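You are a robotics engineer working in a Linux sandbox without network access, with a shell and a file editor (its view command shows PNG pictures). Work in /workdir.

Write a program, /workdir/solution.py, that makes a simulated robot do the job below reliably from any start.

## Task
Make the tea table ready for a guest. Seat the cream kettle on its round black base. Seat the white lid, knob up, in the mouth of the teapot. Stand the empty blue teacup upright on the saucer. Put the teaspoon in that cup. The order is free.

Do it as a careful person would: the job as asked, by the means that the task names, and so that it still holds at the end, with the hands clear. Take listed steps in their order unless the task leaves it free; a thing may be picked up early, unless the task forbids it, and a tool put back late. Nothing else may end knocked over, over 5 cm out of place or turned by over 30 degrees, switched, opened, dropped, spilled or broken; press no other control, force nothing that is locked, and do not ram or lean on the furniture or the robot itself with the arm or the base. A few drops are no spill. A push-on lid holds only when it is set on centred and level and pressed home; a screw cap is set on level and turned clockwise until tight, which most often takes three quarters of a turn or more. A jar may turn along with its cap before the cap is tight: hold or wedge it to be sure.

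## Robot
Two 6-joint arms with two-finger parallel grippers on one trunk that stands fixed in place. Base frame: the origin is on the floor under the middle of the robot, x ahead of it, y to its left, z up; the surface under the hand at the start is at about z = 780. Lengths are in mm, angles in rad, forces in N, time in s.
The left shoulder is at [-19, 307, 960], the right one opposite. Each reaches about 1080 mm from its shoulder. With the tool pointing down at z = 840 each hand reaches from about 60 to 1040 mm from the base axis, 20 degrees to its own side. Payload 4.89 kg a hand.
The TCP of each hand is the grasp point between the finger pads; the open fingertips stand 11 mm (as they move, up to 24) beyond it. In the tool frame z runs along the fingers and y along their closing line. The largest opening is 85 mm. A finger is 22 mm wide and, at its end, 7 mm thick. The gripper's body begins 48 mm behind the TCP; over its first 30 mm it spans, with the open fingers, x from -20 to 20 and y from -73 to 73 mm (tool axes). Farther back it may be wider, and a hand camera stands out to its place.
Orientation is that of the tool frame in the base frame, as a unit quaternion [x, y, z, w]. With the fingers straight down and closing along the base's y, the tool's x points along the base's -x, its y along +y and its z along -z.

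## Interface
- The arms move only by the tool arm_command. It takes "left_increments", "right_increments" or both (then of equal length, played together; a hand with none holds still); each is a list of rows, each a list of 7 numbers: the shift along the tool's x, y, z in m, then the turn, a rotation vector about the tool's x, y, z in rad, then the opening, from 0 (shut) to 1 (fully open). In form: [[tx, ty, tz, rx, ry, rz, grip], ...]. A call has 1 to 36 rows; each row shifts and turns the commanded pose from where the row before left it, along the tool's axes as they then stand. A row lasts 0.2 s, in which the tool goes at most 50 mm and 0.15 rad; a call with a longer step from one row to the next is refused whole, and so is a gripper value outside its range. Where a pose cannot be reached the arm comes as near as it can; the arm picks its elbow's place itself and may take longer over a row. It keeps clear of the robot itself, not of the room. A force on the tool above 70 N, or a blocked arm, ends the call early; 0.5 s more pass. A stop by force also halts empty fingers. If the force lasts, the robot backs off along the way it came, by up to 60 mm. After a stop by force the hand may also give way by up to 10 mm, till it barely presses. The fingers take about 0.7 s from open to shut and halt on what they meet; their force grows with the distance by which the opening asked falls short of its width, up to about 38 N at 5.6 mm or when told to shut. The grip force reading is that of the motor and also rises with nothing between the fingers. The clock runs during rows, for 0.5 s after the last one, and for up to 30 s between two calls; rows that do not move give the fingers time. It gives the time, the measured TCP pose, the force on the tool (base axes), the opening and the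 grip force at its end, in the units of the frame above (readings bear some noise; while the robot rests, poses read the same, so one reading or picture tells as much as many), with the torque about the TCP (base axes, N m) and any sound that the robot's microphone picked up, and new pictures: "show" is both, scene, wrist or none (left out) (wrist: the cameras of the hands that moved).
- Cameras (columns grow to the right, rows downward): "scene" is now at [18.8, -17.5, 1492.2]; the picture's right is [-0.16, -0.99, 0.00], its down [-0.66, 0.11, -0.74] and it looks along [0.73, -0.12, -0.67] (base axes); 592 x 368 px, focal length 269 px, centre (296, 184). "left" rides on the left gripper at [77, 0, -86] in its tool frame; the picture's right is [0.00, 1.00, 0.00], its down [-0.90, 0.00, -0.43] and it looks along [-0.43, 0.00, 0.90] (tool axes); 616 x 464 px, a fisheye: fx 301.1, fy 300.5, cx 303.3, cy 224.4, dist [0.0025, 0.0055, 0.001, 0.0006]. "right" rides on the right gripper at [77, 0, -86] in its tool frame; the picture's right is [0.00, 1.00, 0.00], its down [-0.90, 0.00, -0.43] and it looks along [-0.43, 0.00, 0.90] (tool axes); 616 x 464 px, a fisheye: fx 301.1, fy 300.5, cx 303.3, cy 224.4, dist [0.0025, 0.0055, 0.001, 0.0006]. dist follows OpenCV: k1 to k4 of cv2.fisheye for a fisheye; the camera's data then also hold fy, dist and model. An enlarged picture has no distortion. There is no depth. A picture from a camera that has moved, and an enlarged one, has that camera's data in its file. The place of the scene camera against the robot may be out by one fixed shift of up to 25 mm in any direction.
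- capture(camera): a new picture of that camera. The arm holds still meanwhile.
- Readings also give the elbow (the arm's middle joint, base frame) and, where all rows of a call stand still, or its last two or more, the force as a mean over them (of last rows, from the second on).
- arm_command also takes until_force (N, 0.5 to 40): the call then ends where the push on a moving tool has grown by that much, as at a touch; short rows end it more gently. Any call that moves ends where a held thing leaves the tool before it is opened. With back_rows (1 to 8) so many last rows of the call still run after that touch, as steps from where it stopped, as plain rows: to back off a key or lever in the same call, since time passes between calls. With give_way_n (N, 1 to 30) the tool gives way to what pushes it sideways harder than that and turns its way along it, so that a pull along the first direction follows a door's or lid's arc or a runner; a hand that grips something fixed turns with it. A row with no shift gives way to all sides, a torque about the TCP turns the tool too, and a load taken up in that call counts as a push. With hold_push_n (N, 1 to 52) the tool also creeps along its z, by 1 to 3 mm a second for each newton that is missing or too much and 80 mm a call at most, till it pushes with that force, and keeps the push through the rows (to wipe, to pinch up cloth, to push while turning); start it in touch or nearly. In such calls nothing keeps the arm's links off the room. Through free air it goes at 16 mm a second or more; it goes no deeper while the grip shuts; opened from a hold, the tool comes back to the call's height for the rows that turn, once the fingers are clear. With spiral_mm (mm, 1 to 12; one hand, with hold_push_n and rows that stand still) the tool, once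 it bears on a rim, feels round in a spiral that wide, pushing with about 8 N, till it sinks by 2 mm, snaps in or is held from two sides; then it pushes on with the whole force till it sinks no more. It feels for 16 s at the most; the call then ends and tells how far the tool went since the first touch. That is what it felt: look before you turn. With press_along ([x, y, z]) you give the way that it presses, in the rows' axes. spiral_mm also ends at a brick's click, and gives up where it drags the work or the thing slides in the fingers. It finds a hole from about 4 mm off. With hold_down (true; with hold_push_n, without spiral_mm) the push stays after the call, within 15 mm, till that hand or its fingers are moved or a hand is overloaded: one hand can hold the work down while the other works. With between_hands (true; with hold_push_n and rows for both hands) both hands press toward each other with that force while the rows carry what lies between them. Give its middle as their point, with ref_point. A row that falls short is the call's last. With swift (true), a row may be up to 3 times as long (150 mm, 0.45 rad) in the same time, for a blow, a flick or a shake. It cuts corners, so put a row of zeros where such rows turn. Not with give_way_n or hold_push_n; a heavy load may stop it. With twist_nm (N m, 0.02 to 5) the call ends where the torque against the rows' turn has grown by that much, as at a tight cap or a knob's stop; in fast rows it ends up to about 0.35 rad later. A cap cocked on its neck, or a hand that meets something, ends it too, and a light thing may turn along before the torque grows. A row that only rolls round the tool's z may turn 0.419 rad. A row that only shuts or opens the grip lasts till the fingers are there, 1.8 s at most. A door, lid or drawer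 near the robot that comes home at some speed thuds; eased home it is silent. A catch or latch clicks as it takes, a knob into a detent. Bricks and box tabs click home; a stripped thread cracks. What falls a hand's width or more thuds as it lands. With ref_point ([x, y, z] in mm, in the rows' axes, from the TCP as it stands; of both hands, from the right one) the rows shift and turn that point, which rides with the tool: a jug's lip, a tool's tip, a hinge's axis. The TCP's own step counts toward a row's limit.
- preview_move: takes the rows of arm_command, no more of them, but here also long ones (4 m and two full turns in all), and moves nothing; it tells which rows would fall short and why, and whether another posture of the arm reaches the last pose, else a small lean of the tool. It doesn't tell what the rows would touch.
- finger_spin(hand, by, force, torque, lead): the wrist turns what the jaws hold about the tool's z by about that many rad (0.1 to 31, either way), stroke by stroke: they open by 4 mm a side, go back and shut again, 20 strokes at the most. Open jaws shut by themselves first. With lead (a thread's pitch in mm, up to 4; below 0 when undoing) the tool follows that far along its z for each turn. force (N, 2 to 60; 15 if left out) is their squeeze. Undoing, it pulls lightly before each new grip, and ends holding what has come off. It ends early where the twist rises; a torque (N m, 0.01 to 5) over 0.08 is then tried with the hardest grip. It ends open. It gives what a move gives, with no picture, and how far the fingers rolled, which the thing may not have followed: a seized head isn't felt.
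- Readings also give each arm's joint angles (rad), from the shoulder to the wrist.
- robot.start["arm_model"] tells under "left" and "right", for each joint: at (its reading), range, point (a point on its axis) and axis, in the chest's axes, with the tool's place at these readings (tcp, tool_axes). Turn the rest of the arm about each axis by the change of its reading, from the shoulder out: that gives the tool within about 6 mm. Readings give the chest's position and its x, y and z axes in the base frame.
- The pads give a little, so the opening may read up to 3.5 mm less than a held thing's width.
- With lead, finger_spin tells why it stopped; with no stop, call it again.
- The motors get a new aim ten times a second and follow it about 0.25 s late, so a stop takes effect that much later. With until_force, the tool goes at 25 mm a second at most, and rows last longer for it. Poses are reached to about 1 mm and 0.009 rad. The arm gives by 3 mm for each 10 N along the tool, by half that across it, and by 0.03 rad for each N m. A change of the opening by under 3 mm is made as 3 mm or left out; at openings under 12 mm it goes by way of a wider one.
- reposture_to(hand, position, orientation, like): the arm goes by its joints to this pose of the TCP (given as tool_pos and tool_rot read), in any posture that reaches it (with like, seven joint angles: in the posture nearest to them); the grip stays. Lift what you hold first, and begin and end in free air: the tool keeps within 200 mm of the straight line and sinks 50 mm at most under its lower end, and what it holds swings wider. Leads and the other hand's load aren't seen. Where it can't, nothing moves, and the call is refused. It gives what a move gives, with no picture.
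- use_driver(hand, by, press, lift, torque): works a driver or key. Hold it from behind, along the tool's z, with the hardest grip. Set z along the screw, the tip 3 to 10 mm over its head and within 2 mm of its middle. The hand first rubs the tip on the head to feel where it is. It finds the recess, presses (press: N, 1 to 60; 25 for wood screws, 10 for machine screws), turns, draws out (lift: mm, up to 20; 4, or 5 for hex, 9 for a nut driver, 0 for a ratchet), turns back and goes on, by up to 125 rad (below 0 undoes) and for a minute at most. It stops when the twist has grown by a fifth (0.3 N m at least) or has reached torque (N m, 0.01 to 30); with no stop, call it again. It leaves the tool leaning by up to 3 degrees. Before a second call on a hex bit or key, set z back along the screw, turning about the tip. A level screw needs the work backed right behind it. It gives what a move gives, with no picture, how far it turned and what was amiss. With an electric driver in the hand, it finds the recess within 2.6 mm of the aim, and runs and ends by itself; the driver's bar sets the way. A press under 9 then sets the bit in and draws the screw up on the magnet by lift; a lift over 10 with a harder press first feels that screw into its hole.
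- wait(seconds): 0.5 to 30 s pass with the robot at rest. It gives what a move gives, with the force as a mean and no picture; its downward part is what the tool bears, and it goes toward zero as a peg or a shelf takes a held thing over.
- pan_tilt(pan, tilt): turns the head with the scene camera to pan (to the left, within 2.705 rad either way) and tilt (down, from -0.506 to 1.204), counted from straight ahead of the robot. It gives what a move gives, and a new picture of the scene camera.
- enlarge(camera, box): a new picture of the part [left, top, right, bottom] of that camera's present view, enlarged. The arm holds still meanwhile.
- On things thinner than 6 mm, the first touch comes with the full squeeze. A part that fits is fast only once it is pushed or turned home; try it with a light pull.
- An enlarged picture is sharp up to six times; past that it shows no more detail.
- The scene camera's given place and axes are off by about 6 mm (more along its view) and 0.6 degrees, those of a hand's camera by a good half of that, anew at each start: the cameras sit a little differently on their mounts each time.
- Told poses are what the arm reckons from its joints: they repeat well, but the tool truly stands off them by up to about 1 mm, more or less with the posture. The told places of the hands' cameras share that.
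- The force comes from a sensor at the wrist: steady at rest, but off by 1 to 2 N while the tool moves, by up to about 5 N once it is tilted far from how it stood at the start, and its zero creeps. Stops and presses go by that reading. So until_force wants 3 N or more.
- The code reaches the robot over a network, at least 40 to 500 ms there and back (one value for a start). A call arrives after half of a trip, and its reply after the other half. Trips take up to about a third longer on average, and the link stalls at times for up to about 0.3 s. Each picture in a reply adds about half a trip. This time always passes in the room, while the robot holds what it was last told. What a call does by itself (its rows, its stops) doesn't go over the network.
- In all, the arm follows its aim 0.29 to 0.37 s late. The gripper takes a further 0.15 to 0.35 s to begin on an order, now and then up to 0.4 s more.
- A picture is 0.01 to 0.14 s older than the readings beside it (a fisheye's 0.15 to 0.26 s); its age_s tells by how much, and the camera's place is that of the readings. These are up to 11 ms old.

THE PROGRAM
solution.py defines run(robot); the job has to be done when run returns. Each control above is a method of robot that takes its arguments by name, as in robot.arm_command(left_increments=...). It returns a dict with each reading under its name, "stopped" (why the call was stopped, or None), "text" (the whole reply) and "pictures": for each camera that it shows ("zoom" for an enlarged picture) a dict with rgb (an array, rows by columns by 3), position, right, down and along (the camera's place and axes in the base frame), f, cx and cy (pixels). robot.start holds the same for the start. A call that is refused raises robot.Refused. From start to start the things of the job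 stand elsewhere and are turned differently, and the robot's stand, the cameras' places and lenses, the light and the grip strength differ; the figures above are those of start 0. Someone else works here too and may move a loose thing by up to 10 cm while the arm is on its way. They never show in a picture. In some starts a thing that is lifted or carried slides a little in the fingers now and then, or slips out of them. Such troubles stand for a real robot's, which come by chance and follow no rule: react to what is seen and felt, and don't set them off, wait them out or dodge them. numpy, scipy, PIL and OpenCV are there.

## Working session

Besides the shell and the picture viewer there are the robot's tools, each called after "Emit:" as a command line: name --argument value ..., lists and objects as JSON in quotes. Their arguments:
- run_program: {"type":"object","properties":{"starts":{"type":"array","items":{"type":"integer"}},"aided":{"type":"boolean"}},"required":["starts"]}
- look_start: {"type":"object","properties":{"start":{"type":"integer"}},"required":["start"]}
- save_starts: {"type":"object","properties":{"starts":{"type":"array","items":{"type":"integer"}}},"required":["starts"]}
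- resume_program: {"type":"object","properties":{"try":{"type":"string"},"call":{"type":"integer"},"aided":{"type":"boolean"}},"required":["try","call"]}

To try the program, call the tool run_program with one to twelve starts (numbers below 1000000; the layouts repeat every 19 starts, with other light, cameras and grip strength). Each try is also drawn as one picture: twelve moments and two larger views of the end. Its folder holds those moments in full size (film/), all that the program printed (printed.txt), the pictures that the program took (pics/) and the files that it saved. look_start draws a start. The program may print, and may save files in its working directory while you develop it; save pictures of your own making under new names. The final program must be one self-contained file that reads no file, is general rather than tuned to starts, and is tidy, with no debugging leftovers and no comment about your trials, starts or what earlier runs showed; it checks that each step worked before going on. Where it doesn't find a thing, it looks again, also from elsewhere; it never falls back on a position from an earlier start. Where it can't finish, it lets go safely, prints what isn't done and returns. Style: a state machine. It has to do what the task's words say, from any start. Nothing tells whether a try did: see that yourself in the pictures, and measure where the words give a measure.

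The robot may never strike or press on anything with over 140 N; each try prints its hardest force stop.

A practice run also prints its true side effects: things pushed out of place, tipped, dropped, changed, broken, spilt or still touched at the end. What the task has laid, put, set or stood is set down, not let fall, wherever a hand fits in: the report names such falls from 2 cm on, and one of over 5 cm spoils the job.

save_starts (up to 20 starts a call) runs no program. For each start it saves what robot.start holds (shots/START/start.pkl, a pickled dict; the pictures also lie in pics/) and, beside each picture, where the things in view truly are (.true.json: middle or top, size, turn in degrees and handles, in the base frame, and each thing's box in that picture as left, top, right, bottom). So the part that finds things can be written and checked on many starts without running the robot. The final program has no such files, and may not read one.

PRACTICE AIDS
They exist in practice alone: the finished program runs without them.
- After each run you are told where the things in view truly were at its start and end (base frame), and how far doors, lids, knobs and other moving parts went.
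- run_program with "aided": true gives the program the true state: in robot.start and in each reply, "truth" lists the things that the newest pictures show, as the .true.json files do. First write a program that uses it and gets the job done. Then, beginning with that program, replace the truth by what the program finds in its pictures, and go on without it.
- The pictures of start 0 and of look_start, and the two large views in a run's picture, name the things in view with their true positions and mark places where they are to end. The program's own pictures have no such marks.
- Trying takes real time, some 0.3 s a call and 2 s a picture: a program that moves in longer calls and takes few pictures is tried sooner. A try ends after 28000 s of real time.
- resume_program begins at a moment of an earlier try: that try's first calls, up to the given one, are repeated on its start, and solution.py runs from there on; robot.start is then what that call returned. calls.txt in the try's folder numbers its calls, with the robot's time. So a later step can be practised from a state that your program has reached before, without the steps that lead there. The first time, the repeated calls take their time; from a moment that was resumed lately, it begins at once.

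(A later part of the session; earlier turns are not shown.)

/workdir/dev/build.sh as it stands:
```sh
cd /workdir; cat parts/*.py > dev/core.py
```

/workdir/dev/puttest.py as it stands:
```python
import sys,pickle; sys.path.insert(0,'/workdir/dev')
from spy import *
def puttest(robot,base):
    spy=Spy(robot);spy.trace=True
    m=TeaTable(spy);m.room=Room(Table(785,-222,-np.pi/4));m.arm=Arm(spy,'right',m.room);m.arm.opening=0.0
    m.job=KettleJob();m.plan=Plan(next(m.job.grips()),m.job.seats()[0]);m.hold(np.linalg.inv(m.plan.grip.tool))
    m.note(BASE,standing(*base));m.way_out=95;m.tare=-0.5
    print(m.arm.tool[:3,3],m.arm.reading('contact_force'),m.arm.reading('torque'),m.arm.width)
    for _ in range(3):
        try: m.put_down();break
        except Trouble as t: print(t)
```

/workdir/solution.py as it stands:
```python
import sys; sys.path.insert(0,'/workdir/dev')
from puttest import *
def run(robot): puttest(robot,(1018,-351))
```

Emit:
resume_program --try "041_start335" --call 228 --aided true

```text
start 335: the program ran to its end; ended at 443 s after 4 calls; force stops 0; side effects: none; picture: runs/042_start335/film.png
truly, at the start (base frame, mm): kettle middle [904.0, -597.0, 938.0], turned 45.0 degrees; kettle base middle [1018.0, -351.0, 851.0], turned 117.0 degrees; teapot lid middle [776.0, -509.0, 860.0], turned 144.0 degrees; teapot middle [889.0, -37.0, 899.0], turned 129.0 degrees; floral teacup middle [598.0, -346.0, 868.0], turned -54.0 degrees; floral saucer middle [486.0, -202.0, 849.0], turned 122.0 degrees; teaspoon middle [834.0, -237.0, 847.0], turned -133.0 degrees; floral teacup middle [511.0, -12.0, 868.0], turned 45.0 degrees; Q key middle [419.0, -654.0, 841.0], slid to -0.0 (shut 0.0, open 6.0); A key middle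 [397.0, -644.0, 833.0], slid to -0.0 (shut 0.0, open 6.0); Z key middle [375.0, -633.0, 825.0], slid to -0.0 (shut 0.0, open 6.0); milk jug middle [617.0, 65.0, 890.0], turned 45.0 degrees; W key middle [404.0, -669.0, 841.0], slid to -0.0 (shut 0.0, open 6.0); S key middle [382.0, -658.0, 833.0], slid to -0.0 (shut 0.0, open 6.0); X key middle [360.0, -648.0, 825.0], slid to -0.0 (shut 0.0, open 6.0); E key middle [389.0, -684.0, 841.0], slid to -0.0 (shut 0.0, open 6.0)
truly, at the end (base frame, mm): kettle middle [873.0, -550.0, 938.0], turned 146.0 degrees; kettle base middle [1018.0, -351.0, 851.0], turned 117.0 degrees; teapot lid middle [887.0, -34.0, 969.0], turned 158.0 degrees; teapot middle [889.0, -37.0, 899.0], turned 129.0 degrees; floral teacup middle [493.0, -210.0, 873.0], turned -46.0 degrees; floral saucer middle [486.0, -202.0, 849.0], turned 122.0 degrees; teaspoon middle [508.0, -178.0, 896.0], turned -133.0 degrees; kettle lid middle [895.0, -567.0, 1039.0], turned to -0.0 degrees (shut 0.0, open 82.0); kettle switch middle [907.0, -457.0, 862.0], turned to 0.0 degrees (shut 0.0, open 14.0); Q key middle [419.0, -654.0, 841.0], slid to -0.0 (shut 0.0, open 6.0); milk jug middle [617.0, 65.0, 890.0], turned 45.0 degrees; A key middle [397.0, -644.0, 833.0], slid to -0.0 (shut 0.0, open 6.0); W key middle [404.0, -669.0, 841.0], slid to -0.0 (shut 0.0, open 6.0); floral teacup middle [511.0, -12.0, 868.0], turned 45.0 degrees
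truly, parts that move: Q key slides from 0 (shut) to 6 (open) mm: -0 at the start, -0 to -0 on the way, -0 at the end; A key slides from 0 (shut) to 6 (open) mm: -0 at the start, -0 to -0 on the way, -0 at the end; Z key slides from 0 (shut) to 6 (open) mm: -0 at the start, -0 to -0 on the way, -0 at the end; W key slides from 0 (shut) to 6 (open) mm: -0 at the start, -0 to -0 on the way, -0 at the end; S key slides from 0 (shut) to 6 (open) mm: -0 at the start, -0 to -0 on the way, -0 at the end; X key slides from 0 (shut) to 6 (open) mm: -0 at the start, -0 to -0 on the way, -0 at the end; E key slides from 0 (shut) to 6 (open) mm: -0 at the start, -0 to -0 on the way, -0 at the end; D key slides from 0 (shut) to 6 (open) mm: -0 at the start, -0 to -0 on the way, -0 at the end
[ 833.6 -525.1 1034.6] [ 0.5  0.9 -9.4] [ 0.2  0.3 -0.1] 24.9
     #1 stopped: stopped in row 8 (right hand):  [[1.1, 1.5, -5.9]]
     #1 [ 833.9 -524.2 1023.6] [ 1.1  1.5 -5.9] [ 0.1  0.1 -0.1] 24.9 TRUE(nose down) [ 897.6 -566.5] z3 yaw146 tilt3.2
     #2 stopped: stopped in row 8 (right hand):  [[-1.7, 3.2, -1.5]]
     #2 [ 832.3 -523.1 1020.6] [-1.7  3.2 -1.5] [ 0.1  0.1 -0.1] 24.9 TRUE(nose down) [ 898.7 -567.3] z2 yaw146 tilt2.4
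     #3 [ 831.9 -522.2 1020.3] [-1.6  2.8 -1.7] [ 0.1  0.1 -0.1] 51.3 TRUE(nose down) [ 898.1 -566.6] z2 yaw146 tilt2.1
     #4 [ 756.2 -471.4 1010.2] [0.5 1.1 1.6] [ 0.1  0.2 -0.1] 51.3 TRUE [ 899.1 -567.6] z0 yaw146 tilt0
```

```bash
cd /workdir && sh dev/build.sh && cp dev/core.py solution.py && wc -l solution.py parts/*.py && diff dev/solution_041.py solution.py; cat parts/70_machine.py
```

```text
  1781 solution.py
   155 parts/10_head.py
   155 parts/20_picture.py
    61 parts/30_calib.py
   146 parts/40_shapes.py
   169 parts/45_find.py
   329 parts/50_arm.py
   320 parts/60_jobs.py
   446 parts/70_machine.py
  3562 total
343c343,344
<                 if fit[r, c] > 0.75 and 0 < min(r, c) and max(r, c) < 2 * reach:
---
>                 pointed = (fit > 0.6 * fit[r, c]).sum() < 80  # A piece of an edge fits all along that edge.
>                 if fit[r, c] > 0.75 and pointed and 0 < min(r, c) and max(r, c) < 2 * reach:
# ---------------------------------------------------------------- the state machine

State = Enum("State", "PREPARE SURVEY CHOOSE LOOK LEAD APPROACH GRASP CARRY LIFT_OVER ALIGN SET_DOWN RELEASE "
                      "CHECK RECOVER PARK PUT_DOWN INSPECT FINISH DONE")

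# Views of the table: x and y of the point looked at (table frame), distance, lean, roll.
SURVEY_VIEWS = [(-260, 0, 460, 0, 0), (-100, 0, 370, 0, 1.5), (-60, 0, 400, 0, -1.5), (-60, 0, 440, 0.7, 0),
                (40, 120, 480, 0, 0), (260, 130, 480, 0, 0), (260, -120, 480, 0, 0)]
# Where one view is not enough: how far the next ones go aside and lean.
OTHER_SIDES = [(0.0, 0.0), (0.5, 0.35), (-0.5, 0.35)]
MOST_TRIES = 15
MOST_SURVEYS = 5
MOST_STEPS = 450


class TeaTable:
    def __init__(self, robot):
        self.robot = robot
        self.jobs = [CupJob(), SpoonJob(), LidJob(), KettleJob()]
        self.done = set()
        self.places = {}      # the pose of each thing that is known and not held
        self.lost = set()     # the things that were not found again
        self.surveys = 0
        self.room = self.arm = self.planner = None
        self.job = self.plan = None
        self.way_out = 0.0    # how far the fingers have to draw back to be clear
        self.tare = 0.0       # the downward force read with the hand empty
        self.held = None      # the pose of the held thing in the tool's frame
        self.origin = None    # where it was taken from
        self.halts = 0        # how often it has been halted on its way

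    def run(self):
        state = State.PREPARE
        for step in range(MOST_STEPS, 0, -1):
            state = State.FINISH if step == 1 else state
            try:
                state = getattr(self, state.name.lower())()
            except (Trouble, self.robot.Refused) as trouble:
                print(f"{state.name.lower()}: {trouble}")
                state = {State.PREPARE: State.FINISH, State.FINISH: State.DONE}.get(state, State.RECOVER)
            if state is State.DONE:
                break
        for job in self.jobs:
            if job not in self.done:
                print(f"Not done: {job.words}.")

    # ------------------------------------------------------------ knowing where things are

    def note(self, shape, place):
        self.places[shape] = place
        self.lost.discard(shape)
        self.room.things[shape.name] = shape.cylinders(place)

    def others(self, shape):
        """The things that may hide this one."""
        found = [(other, place) for other, place in self.places.items() if other is not shape]
        return found + ([] if self.held is None else [(self.job.thing, self.arm.tool @ self.held)])

    def refit(self, shape, place, pictures):
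        """Lay the thing's contour on the pictures; one that rests on another may be raised, or else tilted."""
        others = self.others(shape)
        if shape is BASE and any(other is KETTLE and gap(there, place) < 30 for other, there in others):
            return place, 1.0  # Too little of it shows; the kettle's height tells that it is there.
        level = on_table(place)
        free = self.room.clearance(placed(level[None], shape.balls), [shape.name, "clutter"], floor=False)[0]
        rests = free < 0 and any(job.thing is shape for job in self.jobs)
        upright = shifted(level, rests * (place[2, 3] - TABLE_Z) * UP)
        fit, share = fit_edges(shape, upright, pictures, [6, 6, 6 * rests, 0, 0, 0.04 * bool(shape.marks)], others)
        leans = tilt_of(place) > 0.3
        if rests and (leans or share < shape.match + 0.2):
            loose = fit_loose(shape, place, pictures, others)
            if leans or loose[1] > share + 0.06:
                fit, share = loose
        if shape is LID and likeness(shape.patches[:1], fit[None], pictures)[0] < 0.6:
            return place, 0.0  # The teapot's open mouth has the lid's outline, but is dark.
        return fit, share

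    def confirm(self, shape, pictures):
        """Is the thing still where it was last seen? If so its place is refined."""
        place, share = self.refit(shape, self.places[shape], pictures)
        if share >= shape.match:
            self.note(shape, place)
        return share >= shape.match

    def spot(self, shape, pictures, near=None):
        """Is the thing seen, at its last place or elsewhere? If so its place is noted."""
        beside = [name for job in self.jobs if shape.name in job.touching for name in job.touching]
        place, sure = find(shape, pictures, self.room, near, beside=beside if shape in self.places else ())
        guesses = ([self.places[shape]] if shape in self.places else []) + [place] * int(sure >= shape.sure)
        place, share = max((self.refit(shape, guess, pictures) for guess in guesses),
                           key=lambda fit: fit[1], default=(None, 0.0))
        if share >= shape.match:
            self.note(shape, place)
        return share >= shape.match

    def view(self, shape, aside, lean):
        centre = apply(self.places[shape], shape.middle)
        return self.arm.look_at(centre, shape.size + 100, 220 + 1.5 * shape.size, lean + 0.002 * shape.size, aside,
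                                without=self.job.touching)

    def locate(self, shape):
        """Look at the thing from close by, if need be from other sides, and see to its neighbours too."""
        for aside, lean in OTHER_SIDES:
            picture = self.view(shape, aside, lean)
            if self.spot(shape, [picture], self.places[shape]):
                break
        else:
            self.lost.add(shape)
            raise Trouble(f"the {shape.name} is not near its last place")
        for other, place in self.others(shape):
            in_view = visible_contour(other, place, picture, self.others(other))[2] > 0.6
            if in_view and other not in (self.job.thing, self.job.target) and not self.confirm(other, [picture]):
                self.spot(other, [picture], place)

    def require_target_seated(self):
        """A target that was itself put in place has to be there still."""
        for job in [job for job in self.done if job.thing is self.job.target]:
            if job.misfit(self.places[job.thing], self.places[job.target]) > 2:
                self.done.remove(job)
                raise Trouble(f"the {job.thing.name} has left the {job.target.name}")

    def require_seated(self, tolerance):
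        """Look whether the job's thing sits as it should, from further sides before saying no."""
        job, pictures = self.job, []
        for aside, lean in OTHER_SIDES:
            pictures.append(self.view(job.thing, aside, lean))
            seen = [self.confirm(shape, pictures) for shape in (job.thing, job.target)]
            if all(seen) and job.misfit(self.places[job.thing], self.places[job.target]) <= tolerance:
                self.done.add(job)
                return
        raise Trouble(f"the {job.thing.name} does not sit as it should")

    # ------------------------------------------------------------ the hand and what it holds

    def hold(self, held):
        self.held = held
        self.arm.load = np.zeros((0, 4)) if held is None else placed(held[None], self.job.thing.balls)[0]

    def has_grip(self):
        return self.job.widths[0] < self.arm.width < self.job.widths[1]

    def is_burdened(self):
        return self.arm.burden - self.tare > 5

    def hover(self, handling, tool):
        """Wait short of the tool's pose (in the thing's frame); tells whether the thing is still there."""
        arm, thing = self.arm, self.job.thing
        arm.set_opening(handling.opening)
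        arm.go(drawn_back(self.places[thing] @ tool, handling.approach), handling.flipped)
        arm.rest()
        before = self.places[thing]
        return self.spot(thing, [arm.snap()], before) and length(apply(self.places[thing] - before, thing.middle)) < 9

    def take(self, tool):
        """Feel the way to the tool's pose and shut the fingers there."""
        arm = self.arm
        self.way_out, self.tare = length(tool[:3, 3] - arm.tool[:3, 3]), arm.burden
        left = arm.feel(tool, 4, 6)
        if left > 4:
            raise Trouble("the fingers met something on their way")
        if not left:
            arm.settle(tool)
        arm.set_opening(0.0)
        if not self.has_grip():
            raise Trouble(f"the fingers missed the {self.job.thing.name}")

    def press(self, tool):
        """Feel the way toward the tool's pose till the shut fingers touch; gives the pose in which they press."""
        arm = self.arm
        self.way_out, self.tare = length(tool[:3, 3] - arm.tool[:3, 3]), arm.burden
        if arm.feel(drawn_back(tool, 18), 4, 6):
            raise Trouble("the fingers met something on their way")
        arm.feel(tool, 1.2, self.job.touch)
        return shifted(arm.tool, -UP)

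    def see_held(self):
        """Take a picture and measure how the thing lies in the fingers."""
        thing = self.job.thing
        self.arm.rest()
        if not self.has_grip():
            raise Trouble(f"the {thing.name} has left the fingers")
        picture = self.arm.snap()
        place, share = fit_loose(thing, picture.tool @ self.held, [picture], self.places.items())
        if share < thing.match:
            raise Trouble(f"the {thing.name} is not seen in the fingers")
        self.hold(np.linalg.inv(picture.tool) @ place)
        change = self.plan.grip.tool @ self.held
        if tilt_of(change) > self.job.swing or change[2, 3] < -self.job.slip:
            raise Trouble(f"the {thing.name} has slid in the fingers")
        return picture

    def way_to_seat(self):
        """The way that brings the held thing over its seat; another seat is taken if need be."""
        found = self.planner.way_to_seat(self.job, self.held, self.places[self.job.target], self.plan.seat)
        if found is None:
            raise Trouble(f"no clear way to the {self.job.target.name}")
        self.plan.seat, way = found
        return way

    def bear(self, tools):
        """Carry the held thing through the poses; tells whether it got there. A first halt may be a mere slide."""
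        try:
            self.arm.move(tools, 30, self.job.guard)
        except Trouble:
            self.halts += 1
            if self.halts > 1 or not self.has_grip():
                raise
            return False
        return True

    def seated_tool(self):
        return self.places[self.job.target] @ self.plan.seat @ np.linalg.inv(self.held)

    def lower(self, tool):
        """Bring the held thing down to about the tool's pose, till it stands."""
        arm, job, above = self.arm, self.job, shifted(tool, 10 * UP)
        if arm.tool[2, 3] > above[2, 3]:
            if arm.feel(above, 3, job.touch + 2):
                return
            arm.settle(above)
        arm.feel(shifted(tool, -job.overrun * UP), 1.2, job.touch)

    def let_go(self):
        """Open the fingers and draw them back, once nothing hangs on them; note where the thing should be."""
        arm, job = self.arm, self.job
        if self.held is not None:
            place, target = arm.tool @ self.held, self.places[job.target]
            if gap(place, target) > 30:
                place = job.astray(place, target)
            elif not self.has_grip():
                place = target @ self.plan.seat
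            self.note(job.thing, place)
            self.hold(None)
        arm.set_opening(max(job.opening, arm.opening))
        for _ in range(10):
            if self.is_burdened():
                arm.set_opening(FULL_OPENING)
                arm.feel(shifted(arm.tool, -6 * UP), 2, 20)
        self.draw_back()

    def draw_back(self):
        arm = self.arm
        self.way_out = arm.feel(drawn_back(arm.tool, self.way_out), 5, 8)
        if self.way_out:
            arm.set_opening(min(arm.opening + 17, FULL_OPENING))
            raise Trouble("the fingers caught on something as they left")

    # ------------------------------------------------------------ states

    def prepare(self):
        """Find the table, choose the nearer arm, and take the other out of the way."""
        start = self.robot.start
        pictures = [Picture(start["pictures"]["scene"])] + [
            Picture(start["pictures"][side], Arm(self.robot, side, None).tool) for side in ("left", "right")]
        table = find_table(pictures)
        for pan in (0.0, -0.8, 0.8):
            if table is None:
                pictures.append(Picture(self.robot.pan_tilt(pan=pan, tilt=0.7)["pictures"]["scene"]))
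                table = find_table(pictures)
        if table is None:
            raise Trouble("the table is not seen")
        self.room = Room(table)
        self.room.things["unseen"] = [(*table.pose[:2, 3], 540, TABLE_Z, TABLE_Z + 235)]
        sides = ("left", "right") if table.pose[1, 3] > 0 else ("right", "left")
        self.arm, idle = (Arm(self.robot, side, self.room) for side in sides)
        self.planner = Planner(self.arm)
        idle.go(pose(idle.kinematics.shoulder + [340, 170 * idle.kinematics.sign, 240], tool_axes(0.0)))
        return State.SURVEY

    def survey(self):
        """Look over the whole table, each time from other sides; the first time calibrates the camera."""
        arm, table = self.arm, self.room.table
        aside, more = OTHER_SIDES[self.surveys % len(OTHER_SIDES)]
        self.surveys += 1
        pictures = [arm.look_at(apply(table.pose, [x, y, 0]), 300, distance, max(lean, more), aside, roll, ["unseen"])
                    for x, y, distance, lean, roll in SURVEY_VIEWS]
        if "unseen" in self.room.things:
            error = calibrate(pictures, table)
            if error is None:
                raise Trouble("the pictures of the table do not agree")
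            arm.camera_error = error
            for picture in pictures:
                picture.correct(error)
            self.room = arm.room = Room(find_table(pictures) or table)
        for shape in SHAPES:
            self.spot(shape, pictures)
        self.room.things["clutter"] = find_clutter(pictures, self.room)
        return State.CHOOSE

    def choose(self):
        """Take the next job; one that keeps failing lets the others go first, and the spoon waits for its cup."""
        left = [job for job in self.jobs if job not in self.done and job.tries < MOST_TRIES]
        left = [job for job in left if not any(other.thing is job.target for other in left)]
        if not left:
            return State.INSPECT
        job = self.job = min(left, key=lambda job: job.tries // 3)
        if {job.thing, job.target} <= self.places.keys() - self.lost:
            return State.LOOK
        job.tries += 2
        return State.SURVEY if self.surveys < MOST_SURVEYS else State.CHOOSE

    def look(self):
        """See where the job's two things are now, and plan the grip and the seat."""
        job = self.job
        job.tries += 1
        self.locate(job.thing)
        self.locate(job.target)
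        if job.misfit(self.places[job.thing], self.places[job.target]) <= 1:
            return State.CHECK
        self.require_target_seated()
        self.plan = self.planner.plan(job, self.places[job.thing], self.places[job.target])
        return State.LEAD if self.plan is None else State.APPROACH

    def lead(self):
        """Slide the thing over the table to where the hand can get at it."""
        arm, job, thing = self.arm, self.job, self.job.thing
        tools = self.planner.plan_lead(job, self.places[thing]) if job.leading else None
        if tools is None:
            raise Trouble(f"no grip on the {thing.name} is within reach")
        tools = np.linalg.inv(self.places[thing]) @ tools
        if not self.hover(job.leading, tools[0]):
            return State.CHOOSE
        way, pinches = self.places[thing] @ tools, job.leading.opening > 0
        if pinches:
            self.take(way[0])
        else:
            way[:, :3, 3] += (self.press(way[0]) - way[0])[:3, 3]
        arm.feel(way, 5, 25 if pinches else 10)
        self.note(thing, on_table(arm.tool @ np.linalg.inv(tools[0])))
        if pinches:
            self.let_go()
        else:
            self.draw_back()
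        return State.CHOOSE

    def approach(self):
        return State.GRASP if self.hover(self.job, self.plan.grip.tool) else State.CHOOSE

    def grasp(self):
        job, grip = self.job, self.plan.grip
        self.take(self.places[job.thing] @ grip.tool)
        self.origin, self.halts = self.places.pop(job.thing), 0
        del self.room.things[job.thing.name]
        self.hold(np.linalg.inv(grip.tool))
        self.arm.move(shifted(self.arm.tool, job.lift * UP), 6)
        return State.CARRY

    def carry(self):
        """See that the thing is held well, and take it a leg nearer to its target, low over the table."""
        self.see_held()
        stop = self.planner.low_stop(self.job, self.way_to_seat(), self.held)
        if stop is None:
            return State.LIFT_OVER
        self.bear(stop)
        return State.CARRY

    def lift_over(self):
        return State.ALIGN if self.bear(self.way_to_seat()[1:]) else State.CARRY

    def align(self):
        """Over the target: measure the held thing again, and the target too if it shows from here."""
        target, picture = self.job.target, self.see_held()
        in_view = visible_contour(target, self.places[target], picture, self.others(target))[2] > 0.15
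        if in_view and not (self.confirm(target, [picture]) or self.spot(target, [picture], self.places[target])):
            raise Trouble(f"the {target.name} is no longer there")
        self.require_target_seated()
        above = shifted(self.seated_tool(), self.job.rise * UP)
        if length(above[:3, 3] - self.arm.tool[:3, 3]) > 12:
            self.job.tries += 1
            return State.LIFT_OVER if self.job.tries < MOST_TRIES else State.RECOVER
        self.arm.move(above, 5)
        return State.SET_DOWN

    def set_down(self):
        """Lower the thing till it touches; it is let go only if it has come down to its seat."""
        job = self.job
        self.lower(self.seated_tool())
        if job.shows_seated:
            self.see_held()
        if job.misfit(self.arm.tool @ self.held, self.places[job.target]) > 1.3:
            raise Trouble(f"the {job.thing.name} did not come down to its seat")
        return State.RELEASE

    def release(self):
        self.let_go()
        return State.CHECK

    def check(self):
        self.require_seated(1.0)
        return State.CHOOSE

    def recover(self):
        """After any trouble: be rid of what is held, get the hand clear, and start the job anew."""
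        if self.held is None:
            return State.PUT_DOWN if self.way_out else State.CHOOSE
        self.job.tries += 1
        try:
            self.see_held()
        except Trouble:
            return State.PUT_DOWN
        return State.PARK if self.job.tries <= MOST_TRIES else State.PUT_DOWN

    def park(self):
        """Take the held thing back to a free part of the table."""
        arm, job = self.arm, self.job
        missing = job.rise - (arm.tool[2, 3] - self.seated_tool()[2, 3])
        if missing > 2 and gap(arm.tool, self.seated_tool()) < 30:
            arm.move(shifted(arm.tool, missing * UP), 6)
            self.see_held()
        way = self.planner.way_back(job, self.held, self.origin)
        if way is None:
            return State.PUT_DOWN
        arm.move(way[1:], 30, job.guard)
        self.lower(shifted(way[-1], -job.lift * UP))
        self.let_go()
        return State.CHOOSE

    def put_down(self):
        """Lower what may be held right where it is, till the hand bears none of it, and let go."""
        arm = self.arm
        if self.held is not None and (self.has_grip() or self.is_burdened()):
            self.lower(shifted(arm.tool, (TABLE_Z + self.plan.grip.tool[2, 3] - arm.tool[2, 3]) * UP))
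            if self.is_burdened():
                arm.feel(shifted(arm.tool, -45 * UP), 1.5, arm.burden - self.tare + 4)
        self.let_go()
        return State.CHOOSE

    def inspect(self):
        """Look at all that was done once more; what no longer holds is taken up again."""
        for self.job in [job for job in self.jobs if job in self.done]:
            self.done.remove(self.job)
            self.job.tries += 1
            self.require_seated(1.4)
        return State.FINISH

    def finish(self):
        """Leave the hand empty and well above the table."""
        if self.way_out:
            self.put_down()
        if self.arm is not None:
            self.arm.go(self.arm.rest_pose(self.arm.flipped), self.arm.flipped)
        return State.DONE


def run(robot):
    TeaTable(robot).run()
```

```bash
cd /workdir && ls runs | tail -20; cat runs/041_start338/printed.txt; echo; cat runs/041_start337/printed.txt; echo; cat runs/041_start335/printed.txt
```

```text
035_start325
035_start326
035_start327
036_start316
038_start315
039_start317
040_start318
041_start328
041_start329
041_start330
041_start331
041_start332
041_start333
041_start334
041_start335
041_start336
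041_start337
041_start338
041_start339
042_start335
grasp: the fingers missed the spoon
carry: the kettle has left the fingers
carry: the kettle has slid in the fingers
carry: the kettle is not seen in the fingers
carry: the kettle has slid in the fingers
carry: the kettle has slid in the fingers
align: the kettle has slid in the fingers

carry: no clear way to the cup
carry: the kettle is not seen in the fingers

carry: a move was cut short (stopped in row 8 (right hand): the held thing left the tool; the commanded pose is now the measured one)
carry: the kettle is not seen in the fingers
carry: the kettle is not seen in the fingers
put_down: the fingers caught on something as they left
```

```bash
cd /workdir && cat parts/60_jobs.py
```

```text
# ---------------------------------------------------------------- the jobs

def aimed(tips, axes, opening):
    """The tool's pose that brings the middle between its fingertips to a point."""
    return pose(tips - fingertip(opening) * axes[:, 2], axes)


ROUND = np.arange(0, 2 * np.pi, np.pi / 12)


@dataclass
class Grip:
    """A way to hold a thing: how awkward it is, and the tool's pose in the thing's frame."""
    cost: float
    tool: np.ndarray


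class Handling:
    """How the hand comes to a thing."""
    thing = None
    flipped = False      # the wrist's posture
    opening = 30.0       # of the fingers as they come and leave
    approach = 60.0      # from how far back they come

    def grips(self):
        raise NotImplementedError


class KettleLeading(Handling):
    """Pinched from above by the top bar of its handle, the kettle follows like a trailer."""
    thing, opening = KETTLE, 51.0
    steps = [pose([-40, 0, 0]) @ spun(yaw) @ pose([40 + ahead, 0, 0])
             for yaw, ahead in ((0.2, 0), (-0.2, 0), (0, 25), (0, -15))]

    def grips(self):
        for lean, azimuth, side in product((0, 0.2, 0.35, 0.5, 0.65, 0.85, 1.05), ROUND[::2], (1, -1)):
            z = tool_axes(azimuth, lean)[:, 2]
            y = side * unit(np.cross([1, 0, 0], z))
            tool = aimed([94, 0, 180] + 12 * z, np.column_stack([np.cross(y, z), y, z]), 22)
            yield Grip(lean + 3 * (lean > 0.7), tool)


class SpoonLeading(Handling):
    """With the tips of the shut fingers pressed on its bowl or its end, the spoon slides any way."""
    thing, opening = SPOON, 0.0
    steps = [pose(shift) for shift in ring(25.0, 0, 8)]

    def grips(self):
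        corners = np.array(list(product((-11, 11), (-7, 7), [0])))
        for along, lean, azimuth, roll in product((0, 105), (0, 0.3, 0.55), ROUND[::2], ROUND[::6]):
            axes = tool_axes(azimuth, lean, roll)
            tips = corners @ axes.T
            yield Grip(lean, aimed([along, 0, 0] - tips[tips[:, 2] < 0.1].mean(0), axes, 0))


class Job(Handling):
    """Put a thing on or in its target. Sizes below are the usual ones."""
    target = words = None
    leading = None       # how the thing is slid over the table where the hand can't get at it
    widths = (0.0, 0.0)  # what the opening may read with the thing in the fingers
    swing = 0.6          # how far it may turn in the fingers
    slip = 11.0          # how far it may slide down in them
    lift = 25.0          # how high it is lifted off
    berth = 130.0        # how near to the target it is carried at that height
    rise = 30.0          # from how high it is lowered
    depth = 0.0          # how high its foot then lies over the target's
    guard = None         # N that stop the arm while it is carried
    touch = 3.5          # N that tell that it stands
    overrun = 8.0        # how far under its seat that touch is felt for
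    shows_seated = True  # whether the hand's camera can still make it out there
    play = None          # how far off centre, too high and tilted it may end

    def __init__(self):
        self.tries = 0
        self.touching = [self.thing.name, self.target.name] + [SAUCER.name] * (self.target is CUP)

    def seats(self):
        """The poses in which the thing may end, in the target's frame."""
        return [pose(self.depth * UP, turn(yaw * UP)) for yaw in ROUND]

    def misfit(self, place, target):
        """How far the thing is from being seated; up to 1 is good."""
        errors = gap(place, target), abs(place[2, 3] - target[2, 3] - self.depth), tilt_of(place)
        return (np.array(errors) / self.play).max()

    def astray(self, place, target):
        """How the thing comes to rest if it is left at this place, off its seat."""
        return standing(*place[:2, 3], np.clip(place[2, 3] - TABLE_Z, 0, 18), yaw_of(place))


class CupJob(Job):
    """The cup is pinched by its wall, away from the handle."""
    thing, target, words = CUP, SAUCER, "the blue cup on the saucer"
    opening, widths, depth, play = 26.0, (2.0, 11.0), 5.0, (9.0, 6.0, 0.1)

    def grips(self):
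        for side, way, lean in product(ROUND[4:-3], (1, -1), (0, 0.3)):
            wall = aimed(np.array([38.0, 0, 38]), turn([0, 0.15, 0]) @ tool_axes(way * np.pi / 2, lean), 3)
            yield Grip(2 * lean, spun(side) @ wall)


class LidJob(Job):
    """The lid is pinched by its knob."""
    thing, target, words = LID, TEAPOT, "the lid in the teapot"
    opening, widths, berth, depth, rise = 44.0, (12.0, 23.0), 175.0, 109.5, 24.0
    shows_seated, play = False, (5.0, 3.0, 0.07)

    def grips(self):
        for azimuth, lean in product(ROUND, (0, 0.2, 0.35, 0.5, 0.65)):
            axes = tool_axes(azimuth, lean)
            yield Grip(lean, aimed(35 * UP + (9 - 5 * lean) * axes[:, 2], axes, 19))


class SpoonJob(Job):
    """The spoon is pinched by the sides of its handle, and leaned on the cup's rim, bowl down."""
    thing, target, words, leading = SPOON, CUP, "the spoon in the cup", SpoonLeading()
    widths, slip, rise, overrun, shows_seated = (5.0, 11.0), 40.0, 65.0, 1.5, False

    def grips(self):
        for along in (67, 62):
            yield Grip((67 - along) / 12, aimed(np.array([along, 0, 0.8]), tool_axes(0.0), 7))

    def seats(self):
        return [spun(yaw) @ pose([7.0, 0, 17], turn([0, -0.68, 0])) for yaw in ROUND[3:-2]]

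    def misfit(self, place, target):
        bowl = apply(np.linalg.inv(target) @ place, [0, 0, 5])
        return max(length(bowl[:2]) / 28, abs(bowl[2] - 20) / 18)


class KettleJob(Job):
    """The kettle is too heavy for a pinch: the fingers wrap its handle under the top bar, the palm against it."""
    thing, target, words, leading = KETTLE, BASE, "the kettle on its base", KettleLeading()
    flipped, opening, widths, swing, approach, lift = True, 51.0, (14.0, 32.0), 0.075, 95.0, 42.0
    guard, berth, depth, rise, touch, play = 6.0, 190.0, 16.0, 26.0, 12.0, (8.0, 2.6, 0.024)

    def grips(self):
        for cost, lean, reach in ((0.0, 1.69, 88.0), (2.0, 1.62, 87.0)):
            yield Grip(cost, pose([reach, 0, 155], tool_axes(np.pi, lean, np.pi)))

    def astray(self, place, target):
        """Half over its base, it leans on the rim."""
        place, distance = super().astray(place, target), gap(place, target)
        lean = 23 / (distance - 15) if 75 < distance < 170 else 0.0
        return pose(place[:3, 3], turn(lean * unit(np.cross(UP, (place - target)[:3, 3]))) @ place[:3, :3])


@dataclass
class Plan:
    grip: Grip
    seat: np.ndarray


class Planner:
    """Chooses grips, seats and ways that the arm can reach and that keep clear of the room."""

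    def __init__(self, arm):
        self.arm = arm
        self.dice = np.random.default_rng(0)

    def whim(self, job, count):
        """Random costs, so that a job that has failed is not tried the same way again and again."""
        return self.dice.uniform(0, 0.25 * max(job.tries - 2, 0), count)

    def unease(self, tools, job):
        """A cost for each pose of the open hand: infinite out of reach or in touch with something."""
        postures, easy = self.arm.kinematics.inverse(tools, job.flipped)
        free = self.arm.clearance(postures, job.opening, np.zeros((0, 4)), [job.thing.name], floor=False)
        cost = 0.1 * np.abs(postures[:, 5]) + 2 * ramp(free, 35, 0)
        cost += 0.5 * ramp(postures[:, 2], 0.6, 0.2) + 0.5 * ramp(np.abs(np.sin(postures[:, 4])), 0.55, 0.3)
        return np.where(easy & (free > 4), cost, np.inf)

    def stroke_unease(self, tools, job, height):
        """The cost of coming to these poses and of leaving them, along the fingers and upward."""
        back, up = tools.copy(), tools.copy()
        back[:, :3, 3] -= job.approach * tools[:, :3, 2]
        up[:, 2, 3] += height
        return np.max([self.unease(poses, job) for poses in (tools, (tools + back) / 2, back, up)], 0)

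    def seat_unease(self, job, ends, yaw):
        """The cost of each of these places for the thing, the more the farther it is turned from that yaw."""
        free = self.arm.room.clearance(placed(ends, job.thing.balls), job.touching, floor=False)
        return np.where(free > 4, 2 * ramp(free, 35, 0), np.inf) + 0.15 * np.abs(wrap(bearing(ends[:, :3, 0]) - yaw))

    def way_over(self, job, start, end, held):
        """Corners of a way that keeps the load clear: aside if need be, then up, across and down. Or None."""
        load = placed(held[None], job.thing.balls)[0]

        def leeway(*corners):
            return self.arm.leeway(line(*corners, spacing=20), 25.0, job.flipped, load, without=[job.thing.name])

        need = np.clip(min(leeway(start), leeway(end)) - 2, -2, 10)
        tops = max(start[2, 3], end[2, 3]) + np.array([0, 40, 90, 150])
        for aside, top in product((0, *ring(45.0, 0, 8)), tops):
            foot = shifted(start, aside)
            way = [start, foot, *(shifted(low, (top - low[2, 3]) * UP) for low in (foot, end)), end]
            if leeway(*way) > need:
                return np.array(way)
        return None

    def low_stop(self, job, way, held):
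        """A pose well nearer to the way's end that the load can reach low over the bare table, or None."""
        start, end, room = way[0], way[-1], self.arm.room
        here, there = (start @ held)[:3, 3], (end @ held)[:3, 3]
        with_shadow = np.concatenate(placed(np.array([start @ held, shifted(start @ held, -job.lift * UP)]),
                                            job.thing.balls[::2]))
        load = placed(np.linalg.inv(start)[None], with_shadow)[0]

        def leeway(*corners):
            return self.arm.leeway(line(*corners, spacing=20), job.opening, job.flipped, load, floor=False)

        shifts = (room.table.grid(25.0, -70).reshape(-1, 3) - here) * [1, 1, 0]
        left = length((there - here - shifts)[:, :2])
        gains = (length((there - here)[:2]) - left - 0.15 * length(shifts)) * (left > job.berth)
        need = min(leeway(start) - 1, 12)
        for shift in shifts[np.argsort(-gains)[:(gains > 25).sum()]]:
            stop = shifted(start, shift)
            if leeway(stop) > 20 and leeway(start, stop) > need:
                rest = self.way_over(job, stop, end, held)
                if rest is not None and rest[2, 2, 3] < way[2, 2, 3] + 1:
                    return stop
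        return None

    def plan(self, job, place, target):
        """The easiest way to do the job from where things are, or None."""
        grips, seats = list(job.grips()), job.seats()
        costs = self.stroke_unease(place @ np.array([grip.tool for grip in grips]), job, job.lift)
        costs += [grip.cost for grip in grips] + self.whim(job, len(grips))
        ends = target @ np.array(seats)
        seat_costs = self.seat_unease(job, ends, yaw_of(place))
        choices = []
        for index in np.argsort(costs)[:40]:
            if np.isfinite(costs[index]):
                totals = costs[index] + seat_costs + self.stroke_unease(ends @ grips[index].tool, job, job.rise)
                choices += [(total, index, seat) for seat, total in enumerate(totals) if np.isfinite(total)]
        for _, index, seat in sorted(choices)[:25]:
            grip = grips[index]
            start, end = shifted(place @ grip.tool, job.lift * UP), shifted(ends[seat] @ grip.tool, job.rise * UP)
            if self.way_over(job, start, end, np.linalg.inv(grip.tool)) is not None:
                return Plan(grip, seats[seat])
        return None

    def way_to_seat(self, job, held, target, planned):
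        """A seat for the held thing, if possible the planned one, and the way over it; or None."""
        seats = job.seats()
        ends = target @ np.array(seats)
        tools = ends @ np.linalg.inv(held)
        costs = self.seat_unease(job, ends, yaw_of(target @ planned)) + self.stroke_unease(tools, job, job.rise)
        options = [planned] + [seats[index] for index in np.argsort(costs)[:np.isfinite(costs).sum()]]
        for seat in options:
            end = shifted(target @ seat @ np.linalg.inv(held), job.rise * UP)
            way = self.way_over(job, self.arm.tool, end, held)
            if way is not None:
                return seat, way
        return None

    def way_back(self, job, held, origin):
        """A way that brings the held thing over a free part of the table near its origin, or None."""
        room = self.arm.room
        points = np.r_[origin[None, :3, 3], room.table.grid(35.0, -100).reshape(-1, 3)]
        places = np.array([standing(x, y, yaw=yaw_of(origin)) for x, y, _ in points])
        tools = places @ np.linalg.inv(held)
        free = room.clearance(placed(places, job.thing.balls[::3]), floor=False)
        from_target = room.distance(points + 10 * UP, set(room.things) - {job.target.name}) - job.thing.size
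        costs = self.stroke_unease(tools, job, job.rise) + length(points - points[0]) / 200
        costs += np.where(free > 8, ramp(free, 40, 0) + 3 * ramp(from_target, 100, 0), np.inf)
        for index in np.argsort(costs)[:min(12, np.isfinite(costs).sum())]:
            way = self.way_over(job, self.arm.tool, shifted(tools[index], job.lift * UP), held)
            if way is not None:
                return way
        return None

    def table_way(self, job, place, wanted=(85, 22)):
        """A short way over the table to a place where the thing is easy to take, or None.

        wanted: how far its foot's middle is to stay from the table's edge, and its skin from other things.
        """
        if job.thing is KETTLE and tilt_of(place) > 0.12:  # It has to come off the rim on which it leans.
            x, y = place[:2, 3] + (190 - 23 / tilt_of(place)) * unit(place[:2, 2])
            return line(place, standing(x, y, yaw=yaw_of(place)))
        room, grip, place = self.arm.room, next(job.grips()).tool, on_table(place)

        def margins(places):
            free = room.clearance(placed(places, job.thing.balls[::3]), [job.thing.name], floor=False)
            return np.c_[room.table.inset(places[:, :3, 3]), free]

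        ways, seen, best = place[None, None], set(), (np.inf, None)
        least = np.minimum(margins(place[None])[0] - 4, wanted)
        while len(ways) and 0.05 * ways.shape[1] < min(best[0], 2.5):
            inset, free = margins(ways[:, -1]).T
            costs = self.stroke_unease(ways[:, -1] @ grip, job, job.lift) + 0.05 * ways.shape[1]
            costs += 2 * ramp(inset, 100, 60) + ramp(free, 35, 10)
            best = min(best, (costs.min(), ways[costs.argmin()]), key=lambda entry: entry[0])
            longer = []
            for way, step in product(ways[(inset > least[0]) & (free > least[1])], job.leading.steps):
                end = way[-1] @ step
                cell = tuple(np.round([*end[:2, 3] / 18, yaw_of(end) / 0.19]))
                if cell not in seen:
                    seen.add(cell)
                    longer.append(np.concatenate([way, end[None]]))
            ways = np.array(longer)
        return best[1]

    def plan_lead(self, job, place):
        """The tool's poses that lead the thing as far along its way over the table as one grip can, or None."""
        way = self.table_way(job, place)
        if way is None:
            way = self.table_way(job, place, (64, 10))
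        best, leading = ((1, 0.0), None), job.leading
        for grip in leading.grips() if way is not None else ():
            tools = way @ grip.tool
            costs = np.maximum.accumulate(self.stroke_unease(tools, leading, 0.0))
            count = np.isfinite(costs).sum()
            rank = (count, -costs[count - 1] - grip.cost - self.whim(job, 1)[0])
            coming = line(drawn_back(tools[0], leading.approach), drawn_back(tools[0], 25 * (not leading.opening)))
            if rank > best[0] and self.arm.leeway(coming, leading.opening) > 1:
                best = (rank, tools[:count])
        return best[1]
```

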